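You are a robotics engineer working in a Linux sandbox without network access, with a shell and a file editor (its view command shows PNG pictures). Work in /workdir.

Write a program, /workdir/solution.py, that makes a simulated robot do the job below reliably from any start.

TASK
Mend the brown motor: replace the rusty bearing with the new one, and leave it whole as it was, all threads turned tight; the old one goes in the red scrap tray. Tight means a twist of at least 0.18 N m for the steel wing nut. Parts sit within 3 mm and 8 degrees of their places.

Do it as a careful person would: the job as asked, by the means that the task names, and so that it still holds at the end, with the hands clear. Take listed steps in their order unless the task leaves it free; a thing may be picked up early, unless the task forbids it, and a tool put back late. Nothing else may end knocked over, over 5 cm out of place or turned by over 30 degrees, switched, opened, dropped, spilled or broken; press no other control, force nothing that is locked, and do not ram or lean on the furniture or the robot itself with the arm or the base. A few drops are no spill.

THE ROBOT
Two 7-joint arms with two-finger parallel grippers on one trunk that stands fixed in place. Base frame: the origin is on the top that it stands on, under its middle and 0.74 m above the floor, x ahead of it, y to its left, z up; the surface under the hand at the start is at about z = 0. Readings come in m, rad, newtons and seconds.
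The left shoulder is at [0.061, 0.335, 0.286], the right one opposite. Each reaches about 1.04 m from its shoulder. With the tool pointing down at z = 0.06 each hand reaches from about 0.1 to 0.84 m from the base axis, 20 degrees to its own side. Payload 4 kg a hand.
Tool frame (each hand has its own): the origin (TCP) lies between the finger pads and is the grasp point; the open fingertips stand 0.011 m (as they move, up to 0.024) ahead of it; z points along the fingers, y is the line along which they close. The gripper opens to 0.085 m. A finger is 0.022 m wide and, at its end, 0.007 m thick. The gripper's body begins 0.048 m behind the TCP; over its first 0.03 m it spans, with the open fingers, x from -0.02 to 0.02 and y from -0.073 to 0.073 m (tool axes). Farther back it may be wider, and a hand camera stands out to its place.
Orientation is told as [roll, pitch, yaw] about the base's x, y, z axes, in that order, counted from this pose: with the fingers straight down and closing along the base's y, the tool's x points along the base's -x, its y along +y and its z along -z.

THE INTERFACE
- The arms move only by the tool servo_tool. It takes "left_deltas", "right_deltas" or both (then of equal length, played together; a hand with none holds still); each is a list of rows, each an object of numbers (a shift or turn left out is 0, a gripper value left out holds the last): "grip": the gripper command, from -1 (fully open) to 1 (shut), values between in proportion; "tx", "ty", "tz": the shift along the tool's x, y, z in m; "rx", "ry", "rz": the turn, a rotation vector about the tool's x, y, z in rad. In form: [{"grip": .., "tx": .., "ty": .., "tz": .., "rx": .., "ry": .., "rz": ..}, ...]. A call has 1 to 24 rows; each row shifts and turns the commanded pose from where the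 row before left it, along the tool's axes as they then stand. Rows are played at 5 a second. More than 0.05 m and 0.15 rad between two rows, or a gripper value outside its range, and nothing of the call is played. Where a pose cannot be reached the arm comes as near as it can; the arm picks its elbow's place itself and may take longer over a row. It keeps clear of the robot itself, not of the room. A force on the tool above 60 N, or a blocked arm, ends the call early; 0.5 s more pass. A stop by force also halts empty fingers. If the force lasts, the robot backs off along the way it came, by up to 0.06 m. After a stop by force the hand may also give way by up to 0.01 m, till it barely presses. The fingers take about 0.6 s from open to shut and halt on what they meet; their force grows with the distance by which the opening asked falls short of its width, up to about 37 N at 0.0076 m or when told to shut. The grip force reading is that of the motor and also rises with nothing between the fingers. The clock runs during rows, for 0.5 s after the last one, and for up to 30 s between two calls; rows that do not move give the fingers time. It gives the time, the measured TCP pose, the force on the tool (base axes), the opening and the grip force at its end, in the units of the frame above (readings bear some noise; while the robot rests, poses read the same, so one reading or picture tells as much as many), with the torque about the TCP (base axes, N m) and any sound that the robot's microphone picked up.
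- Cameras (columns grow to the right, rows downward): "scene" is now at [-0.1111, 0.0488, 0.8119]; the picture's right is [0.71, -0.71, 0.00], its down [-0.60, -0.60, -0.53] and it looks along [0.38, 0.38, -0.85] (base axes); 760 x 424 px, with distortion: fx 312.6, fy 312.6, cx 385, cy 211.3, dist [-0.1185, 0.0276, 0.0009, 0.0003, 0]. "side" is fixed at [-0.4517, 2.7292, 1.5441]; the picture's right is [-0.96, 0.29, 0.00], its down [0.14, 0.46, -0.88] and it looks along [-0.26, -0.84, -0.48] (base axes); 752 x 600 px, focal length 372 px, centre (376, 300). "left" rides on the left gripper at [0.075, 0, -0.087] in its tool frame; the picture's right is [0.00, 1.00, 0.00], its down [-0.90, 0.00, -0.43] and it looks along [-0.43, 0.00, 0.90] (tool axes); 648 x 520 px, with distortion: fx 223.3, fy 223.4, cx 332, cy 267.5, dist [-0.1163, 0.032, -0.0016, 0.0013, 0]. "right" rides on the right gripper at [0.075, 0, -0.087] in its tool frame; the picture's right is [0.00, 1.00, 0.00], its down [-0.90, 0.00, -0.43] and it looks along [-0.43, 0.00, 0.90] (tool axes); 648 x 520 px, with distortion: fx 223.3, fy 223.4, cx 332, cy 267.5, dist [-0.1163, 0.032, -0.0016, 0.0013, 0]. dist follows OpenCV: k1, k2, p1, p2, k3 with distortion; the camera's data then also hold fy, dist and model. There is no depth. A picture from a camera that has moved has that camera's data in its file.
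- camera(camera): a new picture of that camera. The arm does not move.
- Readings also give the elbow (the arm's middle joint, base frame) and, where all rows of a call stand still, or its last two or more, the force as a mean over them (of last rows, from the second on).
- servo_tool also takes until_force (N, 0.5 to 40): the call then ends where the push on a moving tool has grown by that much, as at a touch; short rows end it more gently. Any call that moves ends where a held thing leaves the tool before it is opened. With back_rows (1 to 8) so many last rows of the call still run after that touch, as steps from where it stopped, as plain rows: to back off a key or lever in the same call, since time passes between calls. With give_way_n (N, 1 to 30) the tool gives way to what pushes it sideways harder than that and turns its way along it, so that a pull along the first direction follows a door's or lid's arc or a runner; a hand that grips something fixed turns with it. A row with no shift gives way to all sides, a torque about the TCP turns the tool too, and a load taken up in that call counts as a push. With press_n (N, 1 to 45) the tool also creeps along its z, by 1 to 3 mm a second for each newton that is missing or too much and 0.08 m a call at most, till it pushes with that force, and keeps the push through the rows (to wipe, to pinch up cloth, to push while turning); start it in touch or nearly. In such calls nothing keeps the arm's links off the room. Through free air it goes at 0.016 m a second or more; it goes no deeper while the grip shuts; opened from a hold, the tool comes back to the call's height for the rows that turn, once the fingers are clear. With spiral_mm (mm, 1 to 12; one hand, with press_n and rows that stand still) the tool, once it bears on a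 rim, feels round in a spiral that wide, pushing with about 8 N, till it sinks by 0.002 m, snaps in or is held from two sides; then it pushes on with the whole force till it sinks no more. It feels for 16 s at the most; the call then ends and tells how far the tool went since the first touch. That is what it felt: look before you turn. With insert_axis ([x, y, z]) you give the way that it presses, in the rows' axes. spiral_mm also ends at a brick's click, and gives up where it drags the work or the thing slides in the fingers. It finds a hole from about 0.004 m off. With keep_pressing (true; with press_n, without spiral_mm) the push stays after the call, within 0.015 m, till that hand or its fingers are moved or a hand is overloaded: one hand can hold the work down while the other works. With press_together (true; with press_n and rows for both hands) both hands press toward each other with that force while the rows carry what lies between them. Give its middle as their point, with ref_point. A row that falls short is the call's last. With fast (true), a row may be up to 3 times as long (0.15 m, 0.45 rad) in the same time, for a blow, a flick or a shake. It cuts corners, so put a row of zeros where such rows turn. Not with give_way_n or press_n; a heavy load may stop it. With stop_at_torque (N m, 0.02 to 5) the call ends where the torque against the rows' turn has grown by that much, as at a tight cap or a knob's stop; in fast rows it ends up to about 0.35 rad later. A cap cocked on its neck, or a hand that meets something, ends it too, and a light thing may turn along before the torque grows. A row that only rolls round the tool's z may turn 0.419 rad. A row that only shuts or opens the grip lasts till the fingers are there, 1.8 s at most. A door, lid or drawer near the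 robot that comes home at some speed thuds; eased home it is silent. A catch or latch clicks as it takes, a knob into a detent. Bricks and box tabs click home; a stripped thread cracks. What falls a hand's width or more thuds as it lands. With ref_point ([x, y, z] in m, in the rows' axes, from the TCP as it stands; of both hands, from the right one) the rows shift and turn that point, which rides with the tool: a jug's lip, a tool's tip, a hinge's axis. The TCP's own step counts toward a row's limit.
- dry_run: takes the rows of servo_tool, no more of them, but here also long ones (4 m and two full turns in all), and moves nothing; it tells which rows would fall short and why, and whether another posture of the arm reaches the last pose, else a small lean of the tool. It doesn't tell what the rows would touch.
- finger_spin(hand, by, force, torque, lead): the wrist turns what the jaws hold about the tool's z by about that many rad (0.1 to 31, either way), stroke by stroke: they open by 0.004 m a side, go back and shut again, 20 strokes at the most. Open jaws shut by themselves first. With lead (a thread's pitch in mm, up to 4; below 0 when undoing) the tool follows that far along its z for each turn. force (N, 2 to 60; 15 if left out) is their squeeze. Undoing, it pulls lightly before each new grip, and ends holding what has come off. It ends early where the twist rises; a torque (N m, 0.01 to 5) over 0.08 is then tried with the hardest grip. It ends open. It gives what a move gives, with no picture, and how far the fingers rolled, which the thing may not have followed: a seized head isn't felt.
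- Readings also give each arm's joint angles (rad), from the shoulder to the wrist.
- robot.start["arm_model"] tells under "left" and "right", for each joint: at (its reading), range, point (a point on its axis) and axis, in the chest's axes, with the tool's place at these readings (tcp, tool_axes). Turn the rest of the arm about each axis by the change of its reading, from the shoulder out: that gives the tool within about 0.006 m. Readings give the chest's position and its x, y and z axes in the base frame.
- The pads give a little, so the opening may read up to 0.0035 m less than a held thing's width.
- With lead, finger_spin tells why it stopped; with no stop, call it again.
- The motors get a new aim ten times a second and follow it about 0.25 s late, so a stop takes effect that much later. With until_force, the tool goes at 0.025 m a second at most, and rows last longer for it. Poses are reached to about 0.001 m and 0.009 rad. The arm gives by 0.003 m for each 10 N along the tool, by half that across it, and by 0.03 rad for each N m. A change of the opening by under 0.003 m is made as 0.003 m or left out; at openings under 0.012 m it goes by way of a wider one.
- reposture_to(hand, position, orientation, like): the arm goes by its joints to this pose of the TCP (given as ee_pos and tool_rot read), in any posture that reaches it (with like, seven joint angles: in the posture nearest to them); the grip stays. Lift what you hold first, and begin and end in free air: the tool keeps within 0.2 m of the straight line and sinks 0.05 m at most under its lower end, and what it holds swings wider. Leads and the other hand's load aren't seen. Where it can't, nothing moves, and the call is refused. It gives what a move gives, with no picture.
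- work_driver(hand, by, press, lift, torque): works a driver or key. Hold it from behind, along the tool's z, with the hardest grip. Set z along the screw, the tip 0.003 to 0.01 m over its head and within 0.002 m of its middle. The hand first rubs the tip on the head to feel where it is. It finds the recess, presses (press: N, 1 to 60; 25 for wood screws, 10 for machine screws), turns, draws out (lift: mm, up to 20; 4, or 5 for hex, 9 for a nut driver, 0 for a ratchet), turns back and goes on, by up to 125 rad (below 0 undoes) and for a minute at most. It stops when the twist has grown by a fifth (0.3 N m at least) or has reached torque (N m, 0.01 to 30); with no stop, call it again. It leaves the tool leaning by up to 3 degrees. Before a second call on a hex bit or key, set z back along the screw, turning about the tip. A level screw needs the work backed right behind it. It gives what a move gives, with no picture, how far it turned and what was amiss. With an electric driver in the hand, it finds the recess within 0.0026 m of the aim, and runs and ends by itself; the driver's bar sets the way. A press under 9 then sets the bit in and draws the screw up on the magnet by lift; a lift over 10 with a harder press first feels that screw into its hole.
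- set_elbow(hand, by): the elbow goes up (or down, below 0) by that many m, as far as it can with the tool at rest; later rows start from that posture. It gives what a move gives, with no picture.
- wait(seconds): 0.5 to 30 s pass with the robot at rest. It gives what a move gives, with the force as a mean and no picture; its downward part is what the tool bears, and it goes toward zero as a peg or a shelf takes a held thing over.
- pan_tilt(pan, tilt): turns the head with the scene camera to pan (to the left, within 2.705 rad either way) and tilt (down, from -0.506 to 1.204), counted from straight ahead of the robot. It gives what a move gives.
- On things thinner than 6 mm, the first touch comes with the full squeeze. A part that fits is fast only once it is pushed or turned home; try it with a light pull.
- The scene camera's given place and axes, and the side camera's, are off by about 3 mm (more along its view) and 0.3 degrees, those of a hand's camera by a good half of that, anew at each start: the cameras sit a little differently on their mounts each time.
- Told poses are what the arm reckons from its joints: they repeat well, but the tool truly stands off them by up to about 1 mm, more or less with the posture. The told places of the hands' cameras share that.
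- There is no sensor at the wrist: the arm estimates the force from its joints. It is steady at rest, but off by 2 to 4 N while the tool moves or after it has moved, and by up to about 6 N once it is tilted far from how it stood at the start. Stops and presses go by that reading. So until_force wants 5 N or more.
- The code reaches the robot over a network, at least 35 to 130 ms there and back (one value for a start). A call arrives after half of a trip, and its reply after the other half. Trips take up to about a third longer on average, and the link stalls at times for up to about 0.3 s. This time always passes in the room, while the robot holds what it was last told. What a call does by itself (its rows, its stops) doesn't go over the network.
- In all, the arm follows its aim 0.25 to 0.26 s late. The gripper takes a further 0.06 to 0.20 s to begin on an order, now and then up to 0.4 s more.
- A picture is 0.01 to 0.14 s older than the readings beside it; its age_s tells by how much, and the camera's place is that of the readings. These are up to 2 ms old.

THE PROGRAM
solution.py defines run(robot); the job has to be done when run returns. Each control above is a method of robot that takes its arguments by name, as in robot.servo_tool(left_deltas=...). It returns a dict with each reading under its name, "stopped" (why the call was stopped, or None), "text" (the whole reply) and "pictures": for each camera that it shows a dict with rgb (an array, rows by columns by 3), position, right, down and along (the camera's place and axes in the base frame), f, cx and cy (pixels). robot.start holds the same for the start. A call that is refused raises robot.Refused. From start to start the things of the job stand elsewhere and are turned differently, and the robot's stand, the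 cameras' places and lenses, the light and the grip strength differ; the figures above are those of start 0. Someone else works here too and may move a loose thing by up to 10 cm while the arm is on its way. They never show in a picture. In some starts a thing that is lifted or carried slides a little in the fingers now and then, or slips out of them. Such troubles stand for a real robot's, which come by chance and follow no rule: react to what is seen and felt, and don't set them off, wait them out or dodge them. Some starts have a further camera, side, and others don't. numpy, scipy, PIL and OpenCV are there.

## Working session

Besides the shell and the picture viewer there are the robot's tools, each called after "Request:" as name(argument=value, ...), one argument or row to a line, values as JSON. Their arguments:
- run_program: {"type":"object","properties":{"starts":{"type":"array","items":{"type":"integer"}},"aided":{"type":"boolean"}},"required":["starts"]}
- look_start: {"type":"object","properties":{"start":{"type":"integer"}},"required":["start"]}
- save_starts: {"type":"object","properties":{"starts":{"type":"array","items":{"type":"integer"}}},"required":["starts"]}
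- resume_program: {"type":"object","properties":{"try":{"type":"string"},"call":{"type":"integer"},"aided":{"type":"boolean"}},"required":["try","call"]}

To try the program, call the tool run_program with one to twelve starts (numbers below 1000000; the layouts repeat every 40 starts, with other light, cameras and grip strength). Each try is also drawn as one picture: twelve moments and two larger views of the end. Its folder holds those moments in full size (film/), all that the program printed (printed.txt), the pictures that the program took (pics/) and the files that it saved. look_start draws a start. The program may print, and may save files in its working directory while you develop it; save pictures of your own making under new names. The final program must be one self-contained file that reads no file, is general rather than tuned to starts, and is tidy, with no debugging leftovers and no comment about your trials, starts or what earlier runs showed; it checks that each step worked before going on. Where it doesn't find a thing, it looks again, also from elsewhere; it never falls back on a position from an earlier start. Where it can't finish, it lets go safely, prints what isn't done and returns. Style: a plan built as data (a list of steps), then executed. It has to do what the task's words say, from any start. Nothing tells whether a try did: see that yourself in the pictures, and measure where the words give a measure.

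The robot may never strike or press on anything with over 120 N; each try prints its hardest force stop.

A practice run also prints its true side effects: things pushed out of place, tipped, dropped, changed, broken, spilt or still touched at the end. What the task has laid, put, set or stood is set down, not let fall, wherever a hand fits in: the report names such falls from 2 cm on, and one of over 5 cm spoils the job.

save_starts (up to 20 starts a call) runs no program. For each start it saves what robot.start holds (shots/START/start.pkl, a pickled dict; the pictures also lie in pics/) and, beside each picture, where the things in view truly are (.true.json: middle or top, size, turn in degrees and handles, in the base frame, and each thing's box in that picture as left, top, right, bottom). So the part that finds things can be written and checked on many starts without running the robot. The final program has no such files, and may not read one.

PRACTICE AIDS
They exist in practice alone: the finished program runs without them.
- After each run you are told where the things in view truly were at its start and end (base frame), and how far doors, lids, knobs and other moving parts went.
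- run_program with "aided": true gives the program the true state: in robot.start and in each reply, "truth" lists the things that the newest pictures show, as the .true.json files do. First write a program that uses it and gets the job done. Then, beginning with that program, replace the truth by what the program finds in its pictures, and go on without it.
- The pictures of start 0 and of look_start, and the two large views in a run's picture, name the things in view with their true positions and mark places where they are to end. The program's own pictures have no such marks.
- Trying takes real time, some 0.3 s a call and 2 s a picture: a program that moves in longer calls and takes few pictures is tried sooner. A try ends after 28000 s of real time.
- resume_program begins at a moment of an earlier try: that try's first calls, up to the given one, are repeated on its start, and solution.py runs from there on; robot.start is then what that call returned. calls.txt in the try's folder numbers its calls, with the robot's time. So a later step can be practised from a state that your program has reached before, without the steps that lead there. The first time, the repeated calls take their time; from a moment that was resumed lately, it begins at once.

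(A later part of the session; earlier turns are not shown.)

```bash
cd /workdir && cat src/a_vision.py
```

```text
"""Mend the brown motor: swap its rusty bearing for the new one and close it up tight.

The left arm does the work, guided by its hand camera and by touch.
Lengths are in metres, angles in radians, places in the base frame.
"""
from collections import namedtuple
from dataclasses import dataclass
from itertools import product

import cv2
import numpy as np
from scipy.ndimage import gaussian_filter
from scipy.optimize import least_squares
from scipy.spatial.transform import Rotation

UP = np.array([0.0, 0.0, 1.0])
THIRD = 2 * np.pi / 3

# ------------------------------------------------------------------ geometry


def polar(radius, angle):
    angle = np.asarray(angle, float)
    return radius * np.stack([np.cos(angle), np.sin(angle), 0 * angle], -1)


def at_height(point, z):
    return np.array([point[0], point[1], z])


def apart(a, b):
    """Distance seen from above."""
    return np.linalg.norm(np.asarray(a)[..., :2] - np.asarray(b)[..., :2], axis=-1)


def way(start, end):
    """The level direction from start to end."""
    return at_height(end - start, 0) / apart(start, end)


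def angle_of(direction):
    return np.arctan2(direction[1], direction[0])


def nearest_alike(angle, near, period):
    return angle + period * np.round((near - angle) / period)


def tilt_of(axis):
    return np.arccos(np.clip(axis[2], -1, 1))


def plane_axes(axis):
    first = np.cross([0.0, 1.0, 0.0], axis)
    first /= np.linalg.norm(first)
    return first, np.cross(axis, first)


def plane_grid(centre, axis, count, step):
    first, second = plane_axes(axis)
    line = np.arange(-count, count + 1) * step
    return centre + line[None, :, None] * first + line[:, None, None] * second


def leaning(tilt, heading):
    """The rotation that tips an upright thing toward heading and lays its x axis across that way."""
    return Rotation.from_euler("xz", [tilt, heading + np.pi / 2])


def rounds(*circles):
    """Points on circles, each a radius and a height, about the z axis."""
    return np.vstack([polar(radius, np.arange(24) * np.pi / 12) + height * UP for radius, height in circles])


def leaning_axes(tilts, count):
    return [np.cos(tilt) * UP + polar(np.sin(tilt), side)
            for tilt in tilts for side in np.arange(count) * 2 * np.pi / count]


# ------------------------------------------------------------------ what the things are like

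BOARD_TOP = 0.009
BOARD_MIDDLE = np.array([0.0, -0.015])      # along and across the board, from the motor's axis
BOARD_HALF = np.array([0.35, 0.17])
BOARD_COLOUR = np.array([180.0, 148.0, 95.0])
TRAY_SIDE, TRAY_FLOOR, TRAY_RIM = 0.11, 0.013, 0.031
MOTOR_RADIUS, FLANGE_HEIGHT, SHAFT_TOP = 0.096, 0.046, 0.13
STUD_CIRCLE, STUD_TOP = 0.0864, 0.0648
THREAD_PITCH, THREAD_LENGTH = 0.001, 0.006
WING = np.array([(radius, side, height) for side in (-1.5, 1.5) for radius, height in (
    (6, 2.5), (10, 4), (13, 8), (14.5, 13), (14.3, 17), (12, 18), (8.8, 14), (6, 8))]) / 1000

# A round thing is found by the mean of a picture feature over rings about its axis (bands),
# and measured by the circles at which a feature rises or falls outward (edges).
Band = namedtuple("Band", "feature inner outer weight")
Edge = namedtuple("Edge", "feature radius height rise")
Pose = namedtuple("Pose", "foot axis score heading", defaults=[0.0])
# A thing that can lie on its side is also found by its shape: the convex solids that make it up,
# the feature in which it stands out, and the tilts at which it can rest.
# Its waist is the height over the foot, and the width, at which it is then taken.
Shape = namedtuple("Shape", "solids feature tilts waist width reversible", defaults=[False])


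@dataclass(frozen=True, eq=False)
class Kind:
    radius: float
    outline: tuple          # radii and heights of cylinders that hold it
    face: float             # height over the foot of the plane in which the bands lie
    bands: tuple = ()
    edges: tuple = ()
    shape: Shape = None
    seat: float = 0.0       # height of the foot in the whole motor
    entry: float = 0.0      # height of the foot at which it meets its shaft or stud
    hang: float = 0.0       # how far under the TCP the foot is held
    width: float = 0.0      # between the pads
    gap: float = 0.0        # opening with which the fingers pass it
    squeeze: float = 0.0    # opening asked for to hold it


MOTOR = Kind(
    radius=MOTOR_RADIUS, outline=((MOTOR_RADIUS, STUD_TOP), (0.008, SHAFT_TOP)), face=0.0, seat=0.0484,
    bands=(Band("light", 0.057, 0.065, 1), Band("light", 0.068, 0.080, -1)),
    edges=(Edge("blue", 0.0660, 0.0, -1), Edge("blue", 0.0559, 0.0, 1)))
COVER = Kind(
    radius=MOTOR_RADIUS, outline=((MOTOR_RADIUS, 0.018), (0.048, 0.036), (0.025, 0.048)),
    face=0.0171, seat=0.048, entry=0.086,
    hang=0.052, width=0.045, gap=0.07,
    bands=(Band("green", 0.0485, 0.052, 1), Band("green", 0.036, 0.046, -0.5),
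           Band("green", 0.055, 0.090, -0.8), Band("green", 0.099, 0.106, 0.3)),
    edges=(Edge("gold", 0.0479, 0.0173, 1), Edge("gold", 0.0525, 0.0170, -1),
           Edge("gold", 0.0958, 0.0029, 1)))
CANOPY = Kind(
    radius=0.0275, outline=((0.0275, 0.024),), face=0.024, seat=0.096, entry=SHAFT_TOP,
    hang=0.032, width=0.053, gap=0.075, squeeze=0.045,
    bands=(Band("light", 0.025, 0.027, 1), Band("light", 0.029, 0.034, -0.7),
           Band("light", 0.018, 0.023, -0.3)),
    edges=(Edge("blue", 0.02726, 0.0242, -1), Edge("blue", 0.02474, 0.0242, 1)),
    shape=Shape([rounds((0.0175, 0), (0.0275, 0.024))], "pale", (0, 1.18, np.pi), 0.022, 0.053))
NEW_BEARING = Kind(
    radius=0.0175, outline=((0.0175, 0.011),), face=0.011, seat=0.068, entry=SHAFT_TOP,
    hang=0.025, width=0.034, gap=0.05,
    bands=(Band("light", 0.0080, 0.0102, 0.5), Band("light", 0.0113, 0.0136, -1),
           Band("light", 0.0147, 0.0168, 0.5),
           Band("grey", 0.008, 0.017, 0.5), Band("grey", 0.020, 0.025, -0.5)),
    edges=(Edge("blue", 0.01408, 0.0109, 1), Edge("blue", 0.01075, 0.0109, -1)),
    shape=Shape([rounds((0.0175, 0), (0.0175, 0.011))], "pale", (0, np.pi / 2), 0.0055, 0.034, True))
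RUSTY_BEARING = Kind(
    radius=0.0175, outline=((0.0175, 0.011),), face=0.011, seat=0.068, entry=SHAFT_TOP,
    hang=0.024, width=0.034, gap=0.05,
    bands=(Band("rust", 0.011, 0.0175, 0.6), Band("rust", 0.0175, 0.022, -0.6)),
    shape=NEW_BEARING.shape._replace(feature="rust"))
NUT = Kind(
    radius=0.0145, outline=((0.0145, 0.018),), face=0.008, seat=0.051, entry=STUD_TOP,
    hang=0.0245, width=0.0125, gap=0.024,
    shape=Shape([rounds((0.00635, 0), (0.00635, 0.008)), WING, WING * [-1, 1, 1]],
                "pale", (0, 2.06), 0.014, 0.029))
STUD_OR_NUT_BANDS = (Band("grey", 0.0, 0.005, 1), Band("grey", 0.007, 0.011, -1))
STUD_BANDS = (Band("grey", 0.0, 0.0028, 1), Band("grey", 0.0028, 0.0055, -1))
HOLE_BANDS = (Band("green", 0.0, 0.0032, 1), Band("green", 0.0036, 0.0065, -1))
CLEAR_BANDS, CLEAR_SHAPE = 0.2, 0.5         # scores from which a thing counts as seen

# ------------------------------------------------------------------ pictures


class View:
    """A picture of the hand camera, with its colours balanced and its mount error taken out."""

    FINGER_SLOPE = 0.085    # the fingers stand in the picture below this ray

    def __init__(self, picture, mount, gains):
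        self.rgb = (picture["rgb"] * gains).astype(np.float32)
        self.told_place = np.array(picture["position"], float)
        self.told_axes = Rotation.from_matrix(
            np.column_stack([picture["right"], picture["down"], picture["along"]])).as_matrix()
        self.focal = np.array([picture["f"], picture.get("fy", picture["f"])])
        self.middle = np.array([picture["cx"], picture["cy"]])
        self.lens = picture.get("dist", np.zeros(5))
        self.shows_hand = False
        self.motor = None       # where known, its flange hides what lies under it
        self.remount(mount)
        red, green, blue = np.log(cv2.GaussianBlur(self.rgb, (0, 0), 0.5) + 8).transpose(2, 0, 1)
        self.features = {
            "rgb": self.rgb,
            "blue": self.rgb[..., 2].copy(),
            "gold": self.rgb[..., 1] - 0.9 * self.rgb[..., 2],
            "light": blue.copy(),
            "grey": blue - red,
            "pale": np.clip((0.41 - np.hypot(red - green, green - blue)) / 0.2, 0, 1),
            "red": red - green,
            "yellow": green - blue,
            "green": 2 * green - red - blue,
            "rust": np.clip(np.minimum(red - green - 0.3, green - blue - 0.2) / 0.3, 0, 1),
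        }

    def remount(self, mount):
        self.place = self.told_place + self.told_axes @ mount[:3]
        self.axes = self.told_axes @ Rotation.from_rotvec(mount[3:]).as_matrix()

    def rays(self, points):
        local = (points - self.place) @ self.axes
        return np.clip(local / np.maximum(local[..., 2:], 1e-3), -4, 4)

    def pixels(self, points):
        x, y, _ = np.moveaxis(self.rays(points), -1, 0)
        k1, k2, p1, p2, k3 = self.lens
        r2 = x * x + y * y
        radial = 1 + r2 * (k1 + r2 * (k2 + r2 * k3))
        bent = np.stack([x * radial + 2 * p1 * x * y + p2 * (r2 + 2 * x * x),
                         y * radial + 2 * p2 * x * y + p1 * (r2 + 2 * y * y)], -1)
        return (bent * self.focal + self.middle).astype(np.float32)

    def sees(self, points):
        pixels = self.pixels(points)
        inside = np.all((pixels > 2) & (pixels < np.array(self.rgb.shape[1::-1]) - 3), -1)
        if self.motor is not None:
            share = (FLANGE_HEIGHT - points[..., 2:]) / (self.place[2] - points[..., 2:])
            inside &= (share[..., 0] < 0) | (apart(points + share * (self.place - points), self.motor) > MOTOR_RADIUS)
        return inside & (self.shows_hand | (self.rays(points)[..., 1] < self.FINGER_SLOPE))

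    def sample(self, feature, points):
        return cv2.remap(self.features[feature], self.pixels(points), None, cv2.INTER_CUBIC)

    def pixel_size(self, point):
        return np.linalg.norm(point - self.place) / self.focal[0]

    def band_scores(self, bands, centre, axis, span, step):
        """The points of a plane about centre, and how well the bands fit about each."""
        pad = int(max(band.outer for band in bands) / step) + 2
        points = plane_grid(centre, axis, int(span / step) + pad, step)
        seen = self.sees(points).astype(np.float32)
        radius = np.hypot(*np.mgrid[-pad:pad + 1, -pad:pad + 1]) * step
        samples = {name: self.sample(name, points) * seen for name in {b.feature for b in bands}}
        scores, shown = 0, True
        for band in bands:
            ring = (np.clip((radius - band.inner) / step + 0.5, 0, 1)
                    * np.clip((band.outer - radius) / step + 0.5, 0, 1))
            ring /= ring.sum()
            share = cv2.filter2D(seen, -1, ring)
            mean = cv2.filter2D(samples[band.feature], -1, ring) / np.maximum(share, 0.01)
            scores, shown = scores + band.weight * mean, shown & (share > 0.6)
        return points[pad:-pad, pad:-pad], (scores * shown)[pad:-pad, pad:-pad]

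    def shadow(self, solids, centre, count, step):
        """What solids hide of a level grid about centre."""
        mask = np.zeros((2 * count + 1, 2 * count + 1), np.uint8)
        for solid in solids:
            ways = solid - self.place
            hits = self.place + ways * (centre[2] - self.place[2]) / ways[:, 2:]
            corners = np.round(16 * ((hits - centre)[:, :2] / step + count)).astype(np.int32)
            cv2.fillConvexPoly(mask, cv2.convexHull(corners), 1, shift=4)
        return mask

    def trace(self, edge, foot, axis, reach, count):
        """The rays to an edge, looked for within reach of where it should be."""
        centre = foot + edge.height * axis
        step = self.pixel_size(centre) / 3
        radii = edge.radius + np.arange(-reach - 6 * step, reach + 6 * step, step)
        spokes = polar(1, np.arange(3 * count) * THIRD / count)[:, :2] @ np.array(plane_axes(axis))
        profiles = self.sample(edge.feature, centre + spokes[:, None] * radii[:, None])
        profiles = gaussian_filter(profiles, (1.2, 2), mode=("wrap", "nearest"))[::3]
        slopes, radii = edge.rise * np.gradient(profiles, axis=1)[:, 5:-5], radii[5:-5]
        best = np.clip(slopes.argmax(1), 1, len(radii) - 2)
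        before, peak, after = (slopes[np.arange(count), best + k] for k in (-1, 0, 1))
        shift = 0.5 * (before - after) / np.minimum(before - 2 * peak + after, -1e-9)
        points = centre + spokes[::3] * (radii[best] + step * np.clip(shift, -1, 1))[:, None]
        sharp = (peak >= np.maximum(before, after)) & (peak > 0.25 * np.percentile(peak, 75))
        return self.rays(points[sharp & (peak > 0) & self.sees(points)])

    def misses(self, rays, edge, foot, axis):
        """By how many pixels the rays miss the edge."""
        centre = foot + edge.height * axis
        ways = rays @ self.axes.T
        hits = self.place + ways * (((centre - self.place) @ axis) / (ways @ axis))[:, None]
        return (np.linalg.norm(hits - centre, axis=1) - edge.radius) / self.pixel_size(centre)


def best_match(views, bands, face, near, span, step, heights=None, axes=(UP,), allowed=None):
    """The pose about near at which the bands fit all views best."""
    best = Pose(np.array(near, float), UP, -np.inf)
    for height in [near[2]] if heights is None else heights:
        for axis in axes:
            centre = at_height(near, height + face)
            maps = [view.band_scores(bands, centre, axis, span, step) for view in views]
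            feet, scores = maps[0][0] - face * axis, np.mean([m[1] for m in maps], 0)
            if allowed is not None:
                scores = np.where(allowed(feet), scores, -np.inf)
            index = np.unravel_index(scores.argmax(), scores.shape)
            if scores[index] > best.score:
                best = Pose(feet[index], axis, float(scores[index]))
    return best


def match_leaning(views, kind, near, span):
    """The pose about near of a large round thing that may lean far, from the board up to the shaft's top."""
    pose = best_match(views, kind.bands, kind.face, near, span, 0.004, np.arange(0.01, SHAFT_TOP, 0.012),
                      leaning_axes((0.15, 0.35, 0.55, 0.75), 12))
    for size in (1, 1, 0.5, 0.25):
        middle, steps = pose.foot + kind.face * (pose.axis - UP), size * np.array([-1, 0, 1])
        turns = Rotation.from_rotvec(list(product(0.1 * steps, 0.1 * steps, [0])))
        pose = best_match(views, kind.bands, kind.face, middle, 0.006, 0.0015, middle[2] + 0.005 * steps,
                          turns.apply(pose.axis))
    return pose


def match_shape(view, kind, near, span, step, stances):
    """The best of some tilts and headings for a thing that rests at near's height, and its place."""
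    shape, best = kind.shape, Pose(near, UP, -np.inf)
    centre = near + kind.face * UP
    count, pad = int(span / step), int((1.3 * kind.radius + 0.004) / step)
    points = plane_grid(centre, UP, count + pad, step)
    sample = view.sample(shape.feature, points) * view.sees(points)
    brim = cv2.getStructuringElement(cv2.MORPH_ELLIPSE, (2 * int(0.003 / step) + 1,) * 2)
    for tilt, heading in stances:
        turn = leaning(tilt, heading)
        solids = [turn.apply(solid) for solid in shape.solids]
        corners = np.vstack(solids)
        foot = near - at_height(corners.mean(0), corners[:, 2].min())
        inside = view.shadow([solid + foot for solid in solids], centre, pad, step)
        around = cv2.dilate(inside, brim) - inside
        template = inside / inside.sum() - around / max(around.sum(), 1)
        scores = cv2.matchTemplate(sample, template.astype(np.float32), cv2.TM_CCORR)
        row, column = np.unravel_index(scores.argmax(), scores.shape)
        if scores[row, column] > best.score:
            best = Pose(foot + step * np.array([column - count, row - count, 0]), turn.apply(UP),
                        float(scores[row, column]), heading)
    return best


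def shape_middle(kind, pose):
    """The point under the middle of a thing, at the height on which it rests."""
    corners = pose.foot + leaning(tilt_of(pose.axis), pose.heading).apply(np.vstack(kind.shape.solids))
    return at_height(corners.mean(0), corners[:, 2].min())


def fit_shape(view, kind, near, span, tilts=None):
    """The pose of a thing that rests at near's height, in whichever way it can."""
    stances = product(tilts or kind.shape.tilts, np.arange(24) * np.pi / 12)
    rough = match_shape(view, kind, near, span, kind.radius / 20, stances)
    stances = product([tilt_of(rough.axis)], rough.heading + np.arange(-0.2, 0.21, 0.025))
    return match_shape(view, kind, shape_middle(kind, rough), 0.002, kind.radius / 70, stances)


def fit_edges(views, edges, pose, freedoms, count=90):
    """Refine a pose in its first freedoms of x, y, z and two tilts.

    The score is the share of the circles that was seen where the pose has them.
    """
    def posed(change):
        change = np.r_[change, np.zeros(6 - freedoms)]
        return pose.foot + change[:3], Rotation.from_rotvec(30 * change[3:]).apply(pose.axis)

    def misses(change):
        foot, axis = posed(change)
        return np.concatenate([view.misses(rays, edge, foot, axis) for view, edge, rays in traces])

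    change = np.zeros(freedoms)
    for reach in (0.002, 0.0013, 0.001):
        traces = [(view, edge, view.trace(edge, *posed(change), reach, count))
                  for view in views for edge in edges]
        if sum(len(rays) for _, _, rays in traces) < 20:
            return pose._replace(score=0.0)
        change = least_squares(misses, change, loss="cauchy", f_scale=0.4, x_scale=0.001).x
    return Pose(*posed(change), np.sum(np.abs(misses(change)) < 0.6) / (count * len(traces)))


def fit_mount(views, foot, mount):
    """The camera's mount error and the motor's place, from views of the closed motor."""
    traces = []
    for view in views:
        rough = best_match([view], COVER.bands, COVER.face, foot, 0.02, 0.001)
        own = fit_edges([view], COVER.edges, rough, 3)
        traces += [(view, edge, view.trace(edge, own.foot, UP, 0.001, 90)) for edge in COVER.edges]

    def misses(values):
        for view in views:
            view.remount(values[:6])
        centre = at_height(values[6:], COVER.seat)
        return np.concatenate([view.misses(rays, edge, centre, UP) for view, edge, rays in traces]
                              + [values[:3] / 0.007, values[3:6] / 0.005])

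    values = np.r_[mount, foot[:2]]
    for scale in (3.0, 0.5):
        values = least_squares(misses, values, loss="cauchy", f_scale=scale, x_scale=0.001).x
    return values[:6], at_height(values[6:], 0), np.median(np.abs(misses(values)))


def threefold_angle(view, bands, centre, axis=UP):
    """The angle of three like spots on the stud circle, and how clearly they show."""
    step = 0.0004
    _, scores = view.band_scores(bands, centre, axis, STUD_CIRCLE + 0.003, step)
    angles = np.arange(0, THIRD, 0.0005)
    spots = polar(STUD_CIRCLE / step, angles + THIRD * np.arange(3)[:, None])[..., :2]
    along = cv2.remap(scores, (spots + len(scores) // 2).astype(np.float32), None, cv2.INTER_CUBIC)
    total = np.clip(along, 0, None).sum(0)
    return angles[total.argmax()], total.max() - np.median(total)


def find_tray(view, near, span):
    """The middle of the red tray's floor, or None."""
    step = 0.002
    points = plane_grid(at_height(near, (TRAY_RIM + TRAY_FLOOR) / 2), UP, int(span / step), step)
    red = (view.sample("red", points) > 0.62) & (view.sample("yellow", points) < 0.35)
    red = cv2.morphologyEx((red & view.sees(points)).astype(np.uint8), cv2.MORPH_OPEN, np.ones((3, 3)))
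    outlines, _ = cv2.findContours(red, cv2.RETR_EXTERNAL, cv2.CHAIN_APPROX_NONE)
    for outline in sorted(outlines, key=cv2.contourArea, reverse=True):
        middle, sides, _ = cv2.minAreaRect(outline)
        if (np.all(np.abs(np.array(sides) * step - TRAY_SIDE) < 0.018)
                and cv2.contourArea(outline) > 0.7 * sides[0] * sides[1]):
            return at_height(points[0, 0] + np.r_[middle, 0] * step, TRAY_FLOOR)
    return None


class Board:
    """The board that carries the motor, and a map of where it is bare."""

    STEP = 0.002

    def __init__(self, motor, views):
        """Turn the board's outline about the motor till it fits the wood in the views."""
        self.motor = at_height(motor, BOARD_TOP)
        self.points = plane_grid(self.motor, UP, int(0.42 / self.STEP), self.STEP)
        self.bare = np.zeros(self.points.shape[:2], bool)
        points = self.points[::2, ::2]
        votes = 0
        for view in views:
            light = view.sample("light", points) > np.log(0.85 * BOARD_COLOUR[2])
            votes += view.sees(points) * ((light & self.looks_bare(view, points)) - 0.5)
        fits = {}
        for self.angle in np.radians(np.arange(0, 360, 0.5)):
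            fits[self.angle] = votes[self.inset(points) > 0].sum()
        self.angle = max(fits, key=fits.get)

    @staticmethod
    def looks_bare(view, points):
        red, yellow = -np.diff(np.log(BOARD_COLOUR + 8))
        return ((np.abs(gaussian_filter(view.sample("red", points), 1) - red) < 0.1)
                & (np.abs(gaussian_filter(view.sample("yellow", points), 1) - yellow) < 0.13))

    def point(self, along, across):
        return self.motor + polar(along, self.angle) + polar(across, self.angle + np.pi / 2)

    def inset(self, points):
        """How far inside the board's outline the points lie."""
        local = (points - self.motor) @ polar(1, [self.angle, self.angle + np.pi / 2]).T
        return np.min(BOARD_HALF - np.abs(local - BOARD_MIDDLE), -1)

    def update(self, view):
        below = apart(self.points, view.place) < 0.75 * (view.place[2] - BOARD_TOP)
        fresh = below & view.sees(self.points)
        self.bare[fresh] = self.looks_bare(view, self.points)[fresh]

    def room(self, discs, but=None):
        """For each map point, the distance to the nearest disc or thing seen on the board."""
        free = self.bare | (self.inset(self.points) < 0.008)
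        if but is not None:
            free |= apart(self.points, but[0]) < but[1]
        for centre, radius in discs:
            free &= apart(self.points, centre) > radius
        return cv2.distanceTransform(free.astype(np.uint8), cv2.DIST_L2, 5) * self.STEP

    def read(self, grid, points):
        cells = np.round((points - self.points[0, 0])[..., :2] / self.STEP).astype(int)
        cells = np.clip(cells, 0, len(grid) - 1)
        return grid[cells[..., 1], cells[..., 0]]


def find_motor(view, near, span):
    """The closed motor's place and the gains that balance the colours by the board round it."""
    rough = best_match([view], COVER.bands, COVER.face, at_height(near, COVER.seat), span, 0.002)
    pose = fit_edges([view], COVER.edges, rough, 3)
    if pose.score < 0.3 or abs(pose.foot[2] - COVER.seat) > 0.015:
        return None, None
    around = at_height(pose.foot, BOARD_TOP) + np.stack(
        [polar(radius, np.arange(0, 2 * np.pi, 0.05)) for radius in (0.125, 0.135, 0.145)])
    colour = np.median(view.sample("rgb", around)[view.sees(around)], 0)
    return at_height(pose.foot, 0), BOARD_COLOUR / colour
```

```bash
cd /workdir && cat src/b_hand.py && sed -n 1,330p src/c_job.py
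```

```text
# ------------------------------------------------------------------ the arm


class Setback(Exception):
    """A step did not go as it should. It may be begun anew."""


class Hand:
    """The left hand, fingers down, and its camera."""

    FULL_OPENING = 0.085
    FINGER_TIP = 0.024                      # ahead of the TCP, at the most
    FINGER_WIDTH, FINGER_LINK = 0.022, 0.057
    CAMERA_OUT = 0.075                      # along the tool's x
    ROW_SHIFT, ROW_TURN, ROW_ROLL = 0.045, 0.14, 0.41
    WRIST_REACH = (0.262, 0.712)            # from the shoulder
    DOWN = np.diag([-1.0, 1.0, -1.0])
    ROW_KEYS = ("tx", "ty", "tz", "rx", "ry", "rz")
    # How finely the arm follows its aim: sideways, in height, in tilt and in yaw.
    GRAIN = ((slice(0, 2), 0.0008), (slice(2, 3), 0.0008), (slice(3, 5), 0.009), (slice(5, 6), 0.0065))

    def __init__(self, robot):
        self.robot, self.reading = robot, robot.start
        model = robot.start["arm_model"]["left"]
        self.shoulder = np.add(robot.start["chest position"], model["point"][1])
        self.length = np.linalg.norm(np.subtract(model["point"][5], model["tcp"]))
        self.easy_yaw = self.reading["left_tool_rot"][2] + self.wrist
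        self.mount, self.gains = np.zeros(6), np.ones(3)
        self.aim, self.aim_axes = self.place, self.axes

    @property
    def place(self):
        return np.array(self.reading["left_ee_pos"])

    @property
    def axes(self):
        return Rotation.from_euler("xyz", self.reading["left_tool_rot"]).as_matrix() @ self.DOWN

    @property
    def wrist(self):
        return self.reading["left_joint angles"][6]

    @property
    def yaw(self):
        return nearest_alike(self.reading["left_tool_rot"][2], self.easy_yaw - self.wrist, 2 * np.pi)

    @property
    def opening(self):
        return self.reading["left_opening"]

    @property
    def outline(self):
        """Radii about the tool's axis, and how far under the TCP the hand comes within each."""
        jaw = self.opening / 2
        return [(jaw + 0.016, self.FINGER_TIP), (jaw + 0.04, 0.0), (0.075, -0.045), (0.1, -0.065)]

    @property
    def twist(self):
        """The torque against a clockwise turn."""
        return self.reading["left_moment"][2]

    def back_for(self, yaw, lean):
        """From the TCP to the wrist, with the tool leaning toward its camera by lean."""
        return self.length * (np.cos(lean) * UP - polar(np.sin(lean), yaw))

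    def spare_reach(self, wrists):
        reach = np.linalg.norm(wrists - self.shoulder, axis=-1)
        return np.minimum(reach - self.WRIST_REACH[0], self.WRIST_REACH[1] - reach)

    def axes_for(self, place, yaw, lean=0.0):
        """The tool's axes, swung to or from the shoulder by the least with which the arm gets there."""
        angles = sorted(np.arange(-100, 101) * 0.005, key=abs)
        swings = Rotation.from_rotvec(np.outer(angles, np.cross(UP, way(self.shoulder, place))))
        reached = self.spare_reach(place + swings.apply(self.back_for(yaw, lean))) > 0
        return (swings[reached.argmax()] * Rotation.from_euler("yz", [-lean, yaw])).as_matrix() @ self.DOWN

    def tip_at(self, opening):
        """How far the fingertips stand ahead of the TCP."""
        return self.FINGER_TIP - self.FINGER_LINK + np.sqrt(self.FINGER_LINK ** 2 - (opening / 2 - 0.0055) ** 2)

    def rows_through(self, poses, step=ROW_SHIFT, turn_step=ROW_TURN):
        """Rows from the present aim through the given places and axes."""
        place, axes, rows = self.aim, self.aim_axes, []
        for goal, goal_axes in poses:
            turn = Rotation.from_matrix(axes.T @ goal_axes).as_rotvec()
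            count = 1 + int(max(np.linalg.norm(goal - place) / step, np.linalg.norm(turn) / turn_step))
            for _ in range(count):
                values = np.r_[axes.T @ (goal - place), turn] / count
                rows.append(dict(zip(self.ROW_KEYS, values.tolist())))
                axes = axes @ Rotation.from_rotvec(turn / count).as_matrix()
            place = goal
        return rows

    def reaches(self, poses):
        """Whether the arm can go through the poses without meeting its limits or the robot."""
        rows = self.rows_through(poses, np.inf, np.inf)
        return "would fall short:" not in self.robot.dry_run(left_deltas=rows)["text"]

    def roll_rows(self, turn, step=ROW_ROLL):
        """Rows that add this turn to the yaw."""
        count = 1 + int(abs(turn) / step)
        return [{"rz": float(-turn / count)}] * count

    def grip_row(self, opening):
        return {"grip": 1 - 2 * opening / self.FULL_OPENING}

    def follow(self, rows):
        """Carry the aim along rows just played; where the tool is further off than its grain, trust the tool."""
        for row in rows:
            values = np.array([row.get(key, 0.0) for key in self.ROW_KEYS])
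            self.aim = self.aim + self.aim_axes @ values[:3]
            self.aim_axes = self.aim_axes @ Rotation.from_rotvec(values[3:]).as_matrix()
        lead = np.r_[self.aim - self.place, Rotation.from_matrix(self.aim_axes @ self.axes.T).as_rotvec()]
        for group, grain in self.GRAIN:
            size = np.linalg.norm(lead[group])
            if size > grain:
                lead[group] *= 0.0 if size > 3 * grain else 0.5 * grain / size
        self.aim, self.aim_axes = self.place + lead[:3], Rotation.from_rotvec(lead[3:]).as_matrix() @ self.axes

    def play(self, rows, **options):
        """Play rows; tell whether they were stopped on the way."""
        for first in range(0, len(rows), 24):
            self.reading = self.robot.servo_tool(left_deltas=rows[first:first + 24], **options)
            self.follow(rows[first:first + 24])
            if self.reading["stopped"]:
                return True
        return False

    def go(self, rows):
        """Play rows that nothing should stop."""
        if self.play(rows):
            raise Setback(self.reading["stopped"])

    def settle(self, place, axes):
        """Take out what is left of the way to a pose."""
        for _ in range(4):
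            if np.allclose(self.aim, place, atol=1e-4) and np.allclose(self.aim_axes, axes, atol=1e-3):
                return
            self.go(self.rows_through([(place, axes)]) + [{}])
        if np.linalg.norm(place - self.place) > 0.003:
            raise Setback("the arm does not get to its place")

    def turn_to(self, yaw):
        self.go(self.roll_rows(yaw - self.yaw) + [{}])

    def rows_to_height(self, z, step):
        return self.rows_through([(at_height(self.aim, z), self.aim_axes)], step)

    def rise_to(self, z, step=ROW_SHIFT):
        if z > self.aim[2] + 0.001:
            self.go(self.rows_to_height(z, step))

    def feel_toward(self, place, step, force):
        """Go straight to a place, or till something bears; tell whether it does."""
        return self.play(self.rows_through([(place, self.aim_axes)], step) + [{}], until_force=force)

    def feel_down(self, z, step, force=6):
        return self.feel_toward(at_height(self.aim, z), step, force)

    def feel_round(self):
        """Let a held part that bears on the shaft's end find its way onto it."""
        self.play([{}] * 6, press_n=8, spiral_mm=4)

    def grip(self, opening):
        self.go([self.grip_row(opening)])

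    def wait(self, seconds):
        self.reading = self.robot.wait(seconds=seconds)

    def view(self):
        self.wait(0.5)
        return View(self.robot.camera(camera="left")["pictures"]["left"], self.mount, self.gains)

# ------------------------------------------------------------------ the job

LOOK_HEIGHT, SURVEY_HEIGHT = 0.175, 0.27
LEVEL = 0.07                # a part that leans less than this can go onto the shaft
FALLEN = 1.0                # a part that leans more than this lies on its side
TIP_IN, TIP_OUT = 0.61, -0.91       # the hand's leans when it takes such a part and when it stands it up
OVER_FLANGE = NUT.seat + Hand.FINGER_TIP + 0.003    # the lowest that the TCP goes round a stud
WRIST_SWING = 2.7           # either way from the middle of its range
TIGHT_TWIST = 0.45          # over twice what is asked for, as the reading is rough


@dataclass
class Part:
    name: str
    kind: Kind
    foot: np.ndarray = None     # where it was last seen or felt
    tilt: float = 0.0           # by which it leans there
    turn: float = 0.0           # by which the hand has turned it; while it is held, less the hand's yaw


class Job:
    def __init__(self, robot):
        self.hand = Hand(robot)
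        self.parts = {name: Part(name, kind) for name, kind in PARTS.items()}
        self.home = self.hand.easy_yaw      # the yaw with the wrist in the middle of its range
        self.motor = self.board = self.tray = self.stud_angle = self.cover_spot = None
        self.load = None                    # the part in the hand
        self.load_pose = None               # its foot and axis in the tool frame
        self.least_opening = None           # under which the fingers have lost it
        self.drift = np.zeros(3)            # by which the last stroke on a nut drew the hand aside

    # ---- moving

    @property
    def hang(self):
        """How far the lowest point of hand and load lies under the TCP."""
        return self.load_pose.foot[2] if self.load else Hand.FINGER_TIP

    def wrist_allows(self, yaw):
        """The nearest to a yaw that the wrist can turn."""
        return np.clip(nearest_alike(yaw, self.home, 2 * np.pi), self.home - WRIST_SWING, self.home + WRIST_SWING)

    def on_motor(self, foot):
        return apart(foot, self.motor) < MOTOR_RADIUS and foot[2] > BOARD_TOP + 0.025

    def by_flange(self, part, foot):
        """Whether a part lies under the motor's flange, or too near it for upright fingers."""
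        return (part.kind is not COVER and not self.on_motor(foot)
                and apart(foot, self.motor) < MOTOR_RADIUS + max(part.kind.radius, 0.018))

    def clear_heights(self, path):
        """The TCP heights at which hand and load pass over everything along a path."""
        if self.motor is None:
            return path[:, 2]
        things = [Part("motor", MOTOR, self.motor)] + [
            part for part in self.parts.values() if part is not self.load and part.foot is not None]
        moving = self.hand.outline + ([(self.load.kind.radius, self.hang)] if self.load else [])
        heights = np.full(len(path), TRAY_RIM + self.hang)
        for thing in things:
            for (radius, top), (reach, hang) in product(thing.kind.outline, moving):
                near = apart(path, thing.foot) < radius + reach + 0.006
                near = np.convolve(near, np.ones(3))[1:-1] > 0
                heights[near] = np.maximum(heights[near], thing.foot[2] + top + radius * np.sin(thing.tilt) + hang)
        return np.maximum(path[:, 2], heights + 0.011)

    def travel(self, goal, yaw, axes=None):
        """Rise clear, turn, pass over what is in the way, and come down to the goal."""
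        hand = self.hand
        spacing = 0.02 if self.load else 0.035
        path = np.linspace(hand.aim, goal, 2 + int(apart(hand.place, goal) / spacing))
        path[:, 2] = self.clear_heights(path)
        hand.rise_to(path[0, 2], 0.012 if self.load else Hand.ROW_SHIFT)
        self.check_load()
        if abs(yaw - hand.yaw) > 0.4:
            hand.turn_to(yaw)
        axes = hand.axes_for(goal, yaw) if axes is None else axes
        poses = [(point, hand.axes_for(point, yaw)) for point in path[1:]] + [(goal, axes)]
        hand.go(hand.rows_through(poses, 0.025 if self.load else Hand.ROW_SHIFT) + [{}, {}])
        self.check_load()
        return axes

    def check_load(self):
        if self.load:
            self.load.foot = self.hand.place + self.hand.axes @ self.load_pose.foot
            if self.hand.opening < self.least_opening:
                part, self.load = self.load, None
                part.turn += self.hand.yaw
                self.hand.wait(1.5)
                raise Setback(f"the {part.name} slipped out")

    def open_up(self):
        """Let go of the load where it stands, and rise clear of it."""
        self.check_load()
        part, self.load = self.load, None
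        part.turn += self.hand.yaw
        self.hand.grip(max(part.kind.gap, self.hand.opening + 0.011))
        self.hand.rise_to(self.hand.place[2] + 0.03, 0.015)

    # ---- looking

    def look_down(self, point, height=LOOK_HEIGHT):
        """A view from straight above the point."""
        place = at_height(point, height) + polar(Hand.CAMERA_OUT, self.home)
        self.travel(at_height(place, self.clear_heights(place[None])[0]), self.home)
        view = self.hand.view()
        if self.board:
            view.motor = self.motor
            self.board.update(view)
        return view

    def survey_points(self):
        return [self.board.point(along, BOARD_MIDDLE[1]) for along in (-0.16, 0.16)]

    def stud(self, index):
        return self.motor + polar(STUD_CIRCLE, self.stud_angle + index * THIRD)

    def measure_motor(self, view):
        """The motor stands loose and may have been nudged: find its axis again."""
        cover = self.parts["cover"]
        kind = COVER if cover is not self.load and self.seated(cover) else MOTOR
        rough = best_match([view], kind.bands, kind.face, at_height(self.motor, kind.seat), 0.02, 0.001)
        pose = fit_edges([view], kind.edges, rough, 2)
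        if pose.score < 0.3:
            raise Setback("the motor is not to be seen where it was")
        self.motor = at_height(pose.foot, 0)

    def measure_studs(self, view, bands, height):
        angle, clearness = threefold_angle(view, bands, at_height(self.motor, height))
        if clearness < 0.1:
            raise Setback("the studs are not to be seen")
        self.stud_angle = nearest_alike(angle, self.stud_angle or angle, THIRD)

    def seated(self, part):
        return (apart(part.foot, self.motor) < 0.004) and abs(part.foot[2] - part.kind.seat) < 0.003

    def may_lie(self, part, feet):
        """Where a part can be: on or beside the board, on the motor, or stuck on the shaft's end."""
        off_axis, height = apart(feet, self.motor), feet[..., 2]
        on_top = off_axis < np.where(height > SHAFT_TOP - 0.02, 0.015, MOTOR_RADIUS)
        on_top &= off_axis > (0.06 if part.kind is NUT else -1)
        return np.where(height > BOARD_TOP + 0.02, on_top, off_axis > 0.078) & (self.board.inset(feet) > -0.04)

    def vantage(self, part, foot):
        """Where to look down from: straight above a part, unless the flange may hide it."""
        return foot + 0.1 * way(self.motor, foot) if self.by_flange(part, foot) else foot

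    def find_by_rings(self, part, view, span):
        """The pose of a round part that stands about upright, seen from two sides; or None."""
        kind = part.kind
        if not kind.bands:
            return None
        pose = best_match([view], kind.bands, kind.face, view.place, span, 0.001,
                          {BOARD_TOP, MOTOR.seat, STUD_TOP, kind.seat, kind.entry - 0.004},
                          allowed=lambda feet: self.may_lie(part, feet))
        if pose.score < 0.6 * CLEAR_BANDS:
            return None
        vantage = self.vantage(part, pose.foot)
        views = [view if apart(view.place, vantage) < 0.03 else self.look_down(vantage)]
        views.append(self.look_down(vantage + polar(0.28 * (pose.foot[2] - views[0].place[2]), self.home)))
        step = 0.001 if kind is COVER else 0.0004
        pose = best_match(views, kind.bands, kind.face, pose.foot, 0.025, 2.5 * step,
                          np.arange(0.001, max(kind.seat, STUD_TOP, pose.foot[2]) + 0.01, 0.004))
        middle = pose.foot
        for axes in ([UP] + leaning_axes((0.25, 0.5) if kind in (NEW_BEARING, CANOPY) else (), 8), None):
            pose = best_match(views, kind.bands, kind.face, middle, 0.004, step,
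                              middle[2] + np.arange(-0.003, 0.0031, 0.001 if axes is None else 0.003),
                              axes or [pose.axis])
            middle = pose.foot + kind.face * (pose.axis - UP)
        if pose.score < CLEAR_BANDS:
            return None
        if kind.edges:
            pose = fit_edges(views, kind.edges, pose, 5)
            if pose.score < 0.45:
                return None
        return self.at_rest(part, pose)

    def find_leaning(self, part, view, span):
        """The pose of the cover where it has come to lean on something; or None."""
        pose = match_leaning([view], part.kind, view.place, span)
        if pose.score < CLEAR_BANDS:
            return None
        views = [self.look_down(pose.foot + polar(out, self.home), SURVEY_HEIGHT) for out in (0.04, -0.04)]
        pose = fit_edges(views, part.kind.edges, match_leaning(views, part.kind, pose.foot, 0.04), 5)
        return self.at_rest(part, pose) if pose.score > 0.45 else None

    def shape_in(self, view, part, near, span):
        """A part's pose by its shape, with allowance for what the flange hides of it."""
        pose = fit_shape(view, part.kind, near, span)
        return pose._replace(score=pose.score / 0.7) if self.by_flange(part, pose.foot) else pose

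    def shape_guesses(self, part, view, span):
        """The places in a view where a part's shape shows best."""
        kind, guesses = part.kind, []
        blob = (Band(kind.shape.feature, 0, 0.55 * kind.radius, 1),
                Band(kind.shape.feature, 1.15 * kind.radius, 1.4 * kind.radius, -1))
        taken = [(other.foot, other.kind.radius) for other in self.parts.values()
                 if other is not part and other.foot is not None and apart(other.foot, self.motor) > 0.01]

        def allowed(feet):
            return np.all([self.may_lie(part, feet)] + [apart(feet, foot) > radius for foot, radius in taken], 0)

        for _ in range(5):
            spot = best_match([view], blob, kind.face, view.place, span, 0.001, (BOARD_TOP, NUT.seat),
                              allowed=allowed)
            if spot.score > CLEAR_BANDS:
                taken.append((spot.foot, kind.radius))
                guesses.append(self.shape_in(view, part, spot.foot, 0.008))
        guesses.sort(key=lambda guess: -guess.score)
        return [shape_middle(kind, guess) for guess in guesses[:2] if guess.score > 0.8 * CLEAR_SHAPE]

    def find_by_shape(self, part, view, span):
        """The pose of a part that stands or lies in any way; or None."""
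        for middle in self.shape_guesses(part, view, span):
            for _ in range(3):
                if not self.on_motor(middle):
                    middle[2] = self.floor_at(middle)
                vantage = self.vantage(part, middle)
                view = view if apart(view.place, vantage) < 0.006 else self.look_down(vantage)
                pose = self.shape_in(view, part, middle, 0.02)
                before, middle = middle, shape_middle(part.kind, pose)
                if pose.score < 0.8 * CLEAR_SHAPE or apart(before, middle) < 0.004:
                    break
            if pose.score > CLEAR_SHAPE and self.may_lie(part, middle):
                return pose
        return None

    def floor_at(self, point):
        return BOARD_TOP if self.board.inset(point) > -0.003 else 0.0

    def at_rest(self, part, pose):
        """The pose of a part that lies about flat on something whose height is known."""
        on_axis = apart(pose.foot, self.motor) < 0.004
        floor = part.kind.seat if on_axis else BOARD_TOP
        doubt = 0.0025 if part.kind.edges else 0.01
        if abs(pose.foot[2] - floor) < doubt and tilt_of(pose.axis) < (3 if on_axis else 1) * LEVEL:
            return Pose(at_height(pose.foot + part.kind.face * pose.axis, floor), UP, pose.score)
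        return pose

    def locate(self, part):
        """Find a part: first where it was last, then all over the board."""
        outlooks = [(self.vantage(part, part.foot), LOOK_HEIGHT, 0.12)] if part.foot is not None else []
        outlooks += [(point, SURVEY_HEIGHT, 0.22) for point in self.survey_points()]
        outlooks += [(self.board.point(along, across), LOOK_HEIGHT, 0.15)
                     for along in (-0.15, 0.0, 0.2) for across in (0.12, -0.12)]
        find_fallen = self.find_leaning if part.kind is COVER else self.find_by_shape
        for point, height, span in outlooks:
            view = self.look_down(point, height)
            pose = self.find_by_rings(part, view, span) or find_fallen(part, view, span)
            if pose:
                part.foot, part.tilt = pose.foot, tilt_of(pose.axis)
                return pose
        raise Setback(f"the {part.name} is not to be found")

    def locate_tray(self):
        outlooks = [(self.tray, 0.2)] if self.tray is not None else []
        for point, height in outlooks + [(point, SURVEY_HEIGHT) for point in self.survey_points()]:
            view = self.look_down(point, height)
            self.tray = find_tray(view, view.place, 0.3)
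            if self.tray is not None:
                return view
        raise Setback("the red tray is not to be found")

    def inspect_load(self):
        """See how the load sits in the fingers; tell whether it is level with the tool."""
        hand, kind = self.hand, self.load.kind
        view = hand.view()
        view.shows_hand = True
        foot, axis = hand.place + hand.axes @ self.load_pose.foot, hand.axes @ self.load_pose.axis
        rough = best_match([view], kind.bands, kind.face, foot, 0.012, 0.0006,
                           foot[2] + np.arange(-0.012, 0.0061, 0.002), [axis])
        pose = fit_edges([view], kind.edges, rough, 5)
        if pose.score < 0.3:
            return view, False
        self.load_pose = Pose(hand.axes.T @ (pose.foot - hand.place), hand.axes.T @ pose.axis, pose.score)
        return view, tilt_of(-self.load_pose.axis) < LEVEL

    # ---- taking and laying down

    def discs(self, but):
        """Centres and radii of the motor and of the parts other than this one."""
        return [(self.motor, MOTOR_RADIUS + 0.005)] + [
            (part.foot, part.kind.radius) for part in self.parts.values()
            if part is not but and part.foot is not None]

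    def free_spot(self, part, reserved=()):
        """A bare place on the board for a part, near where it is and easy to reach."""
        board, kind = self.board, part.kind
        points = board.points
        room = board.room(self.discs(part) + list(reserved))
        margin = 0.004 if kind is COVER else max(0.03, kind.gap / 2 + 0.02 - kind.radius)
        spare = room - kind.radius - margin
        inset = board.inset(points) - (0.7 * kind.radius if kind is COVER else kind.radius + 0.03)
        reach = apart(points, self.hand.shoulder)
        merit = (np.minimum(spare, 0.02) + 0.4 * np.minimum(inset, 0.03) + 0.15 * np.minimum(inset, 0.09) - 0.1 * apart(points, part.foot)
                 + 5 * np.minimum(spare, 0) + 3 * np.minimum(inset, 0)
                 - 3 * np.maximum(0.31 - reach, 0) - 1.5 * np.maximum(reach - 0.67, 0))
        index = np.unravel_index(merit.argmax(), merit.shape)
        if room[index] < kind.radius or inset[index] < -0.02:
            raise Setback(f"there is no room for the {part.name}")
        return points[index]

    def finger_room(self, part, foot, yaws, gap):
        """For each yaw, how near the open fingers come to a part's neighbours."""
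        fingers = np.stack([foot + polar(side * (gap / 2 + out), yaws + np.pi / 2) + polar(along, yaws)
                            for side in (1, -1) for out in (0, 0.012, 0.025) for along in (-0.011, 0, 0.011)])
        if self.on_motor(foot):
            posts = [(self.stud(index), 0.008) for index in range(3)]
            posts.append((self.motor, 0.048 if self.seated(self.parts["cover"]) else 0.013))
            room = np.min([apart(fingers, centre) - radius for centre, radius in posts], 0)
        else:
            room = self.board.read(self.board.room(self.discs(part), (foot, part.kind.radius + 0.004)), fingers)
        return np.clip(room.min(0), 0, 0.012)

    def roomiest_yaw(self, part, pose, gap):
        """The yaw that keeps the fingers off the neighbours and across a leaning part's slope."""
        yaws = self.home + np.arange(-1.9, 1.91, 0.05)
        slope = np.abs(polar(1, yaws + np.pi / 2) @ pose.axis) * (tilt_of(pose.axis) > LEVEL)
        overhang = np.maximum(-self.board.inset(pose.foot - polar(Hand.CAMERA_OUT, yaws)), 0)
        return yaws[np.argmax(self.finger_room(part, pose.foot, yaws, gap) - 0.1 * slope - 0.03 * overhang
                              - 0.001 * np.abs(yaws - self.home))]

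    def grip_yaw(self, part, pose):
        if part.kind is NUT:
            return nearest_alike(pose.heading + np.pi / 2, self.home, np.pi)
        if part.kind is COVER and part.tilt > LEVEL:
            return nearest_alike(angle_of(pose.axis), self.home, np.pi)
        if part.kind is COVER or self.seated(part):
            return self.home
        return self.roomiest_yaw(part, pose, part.kind.gap)
```

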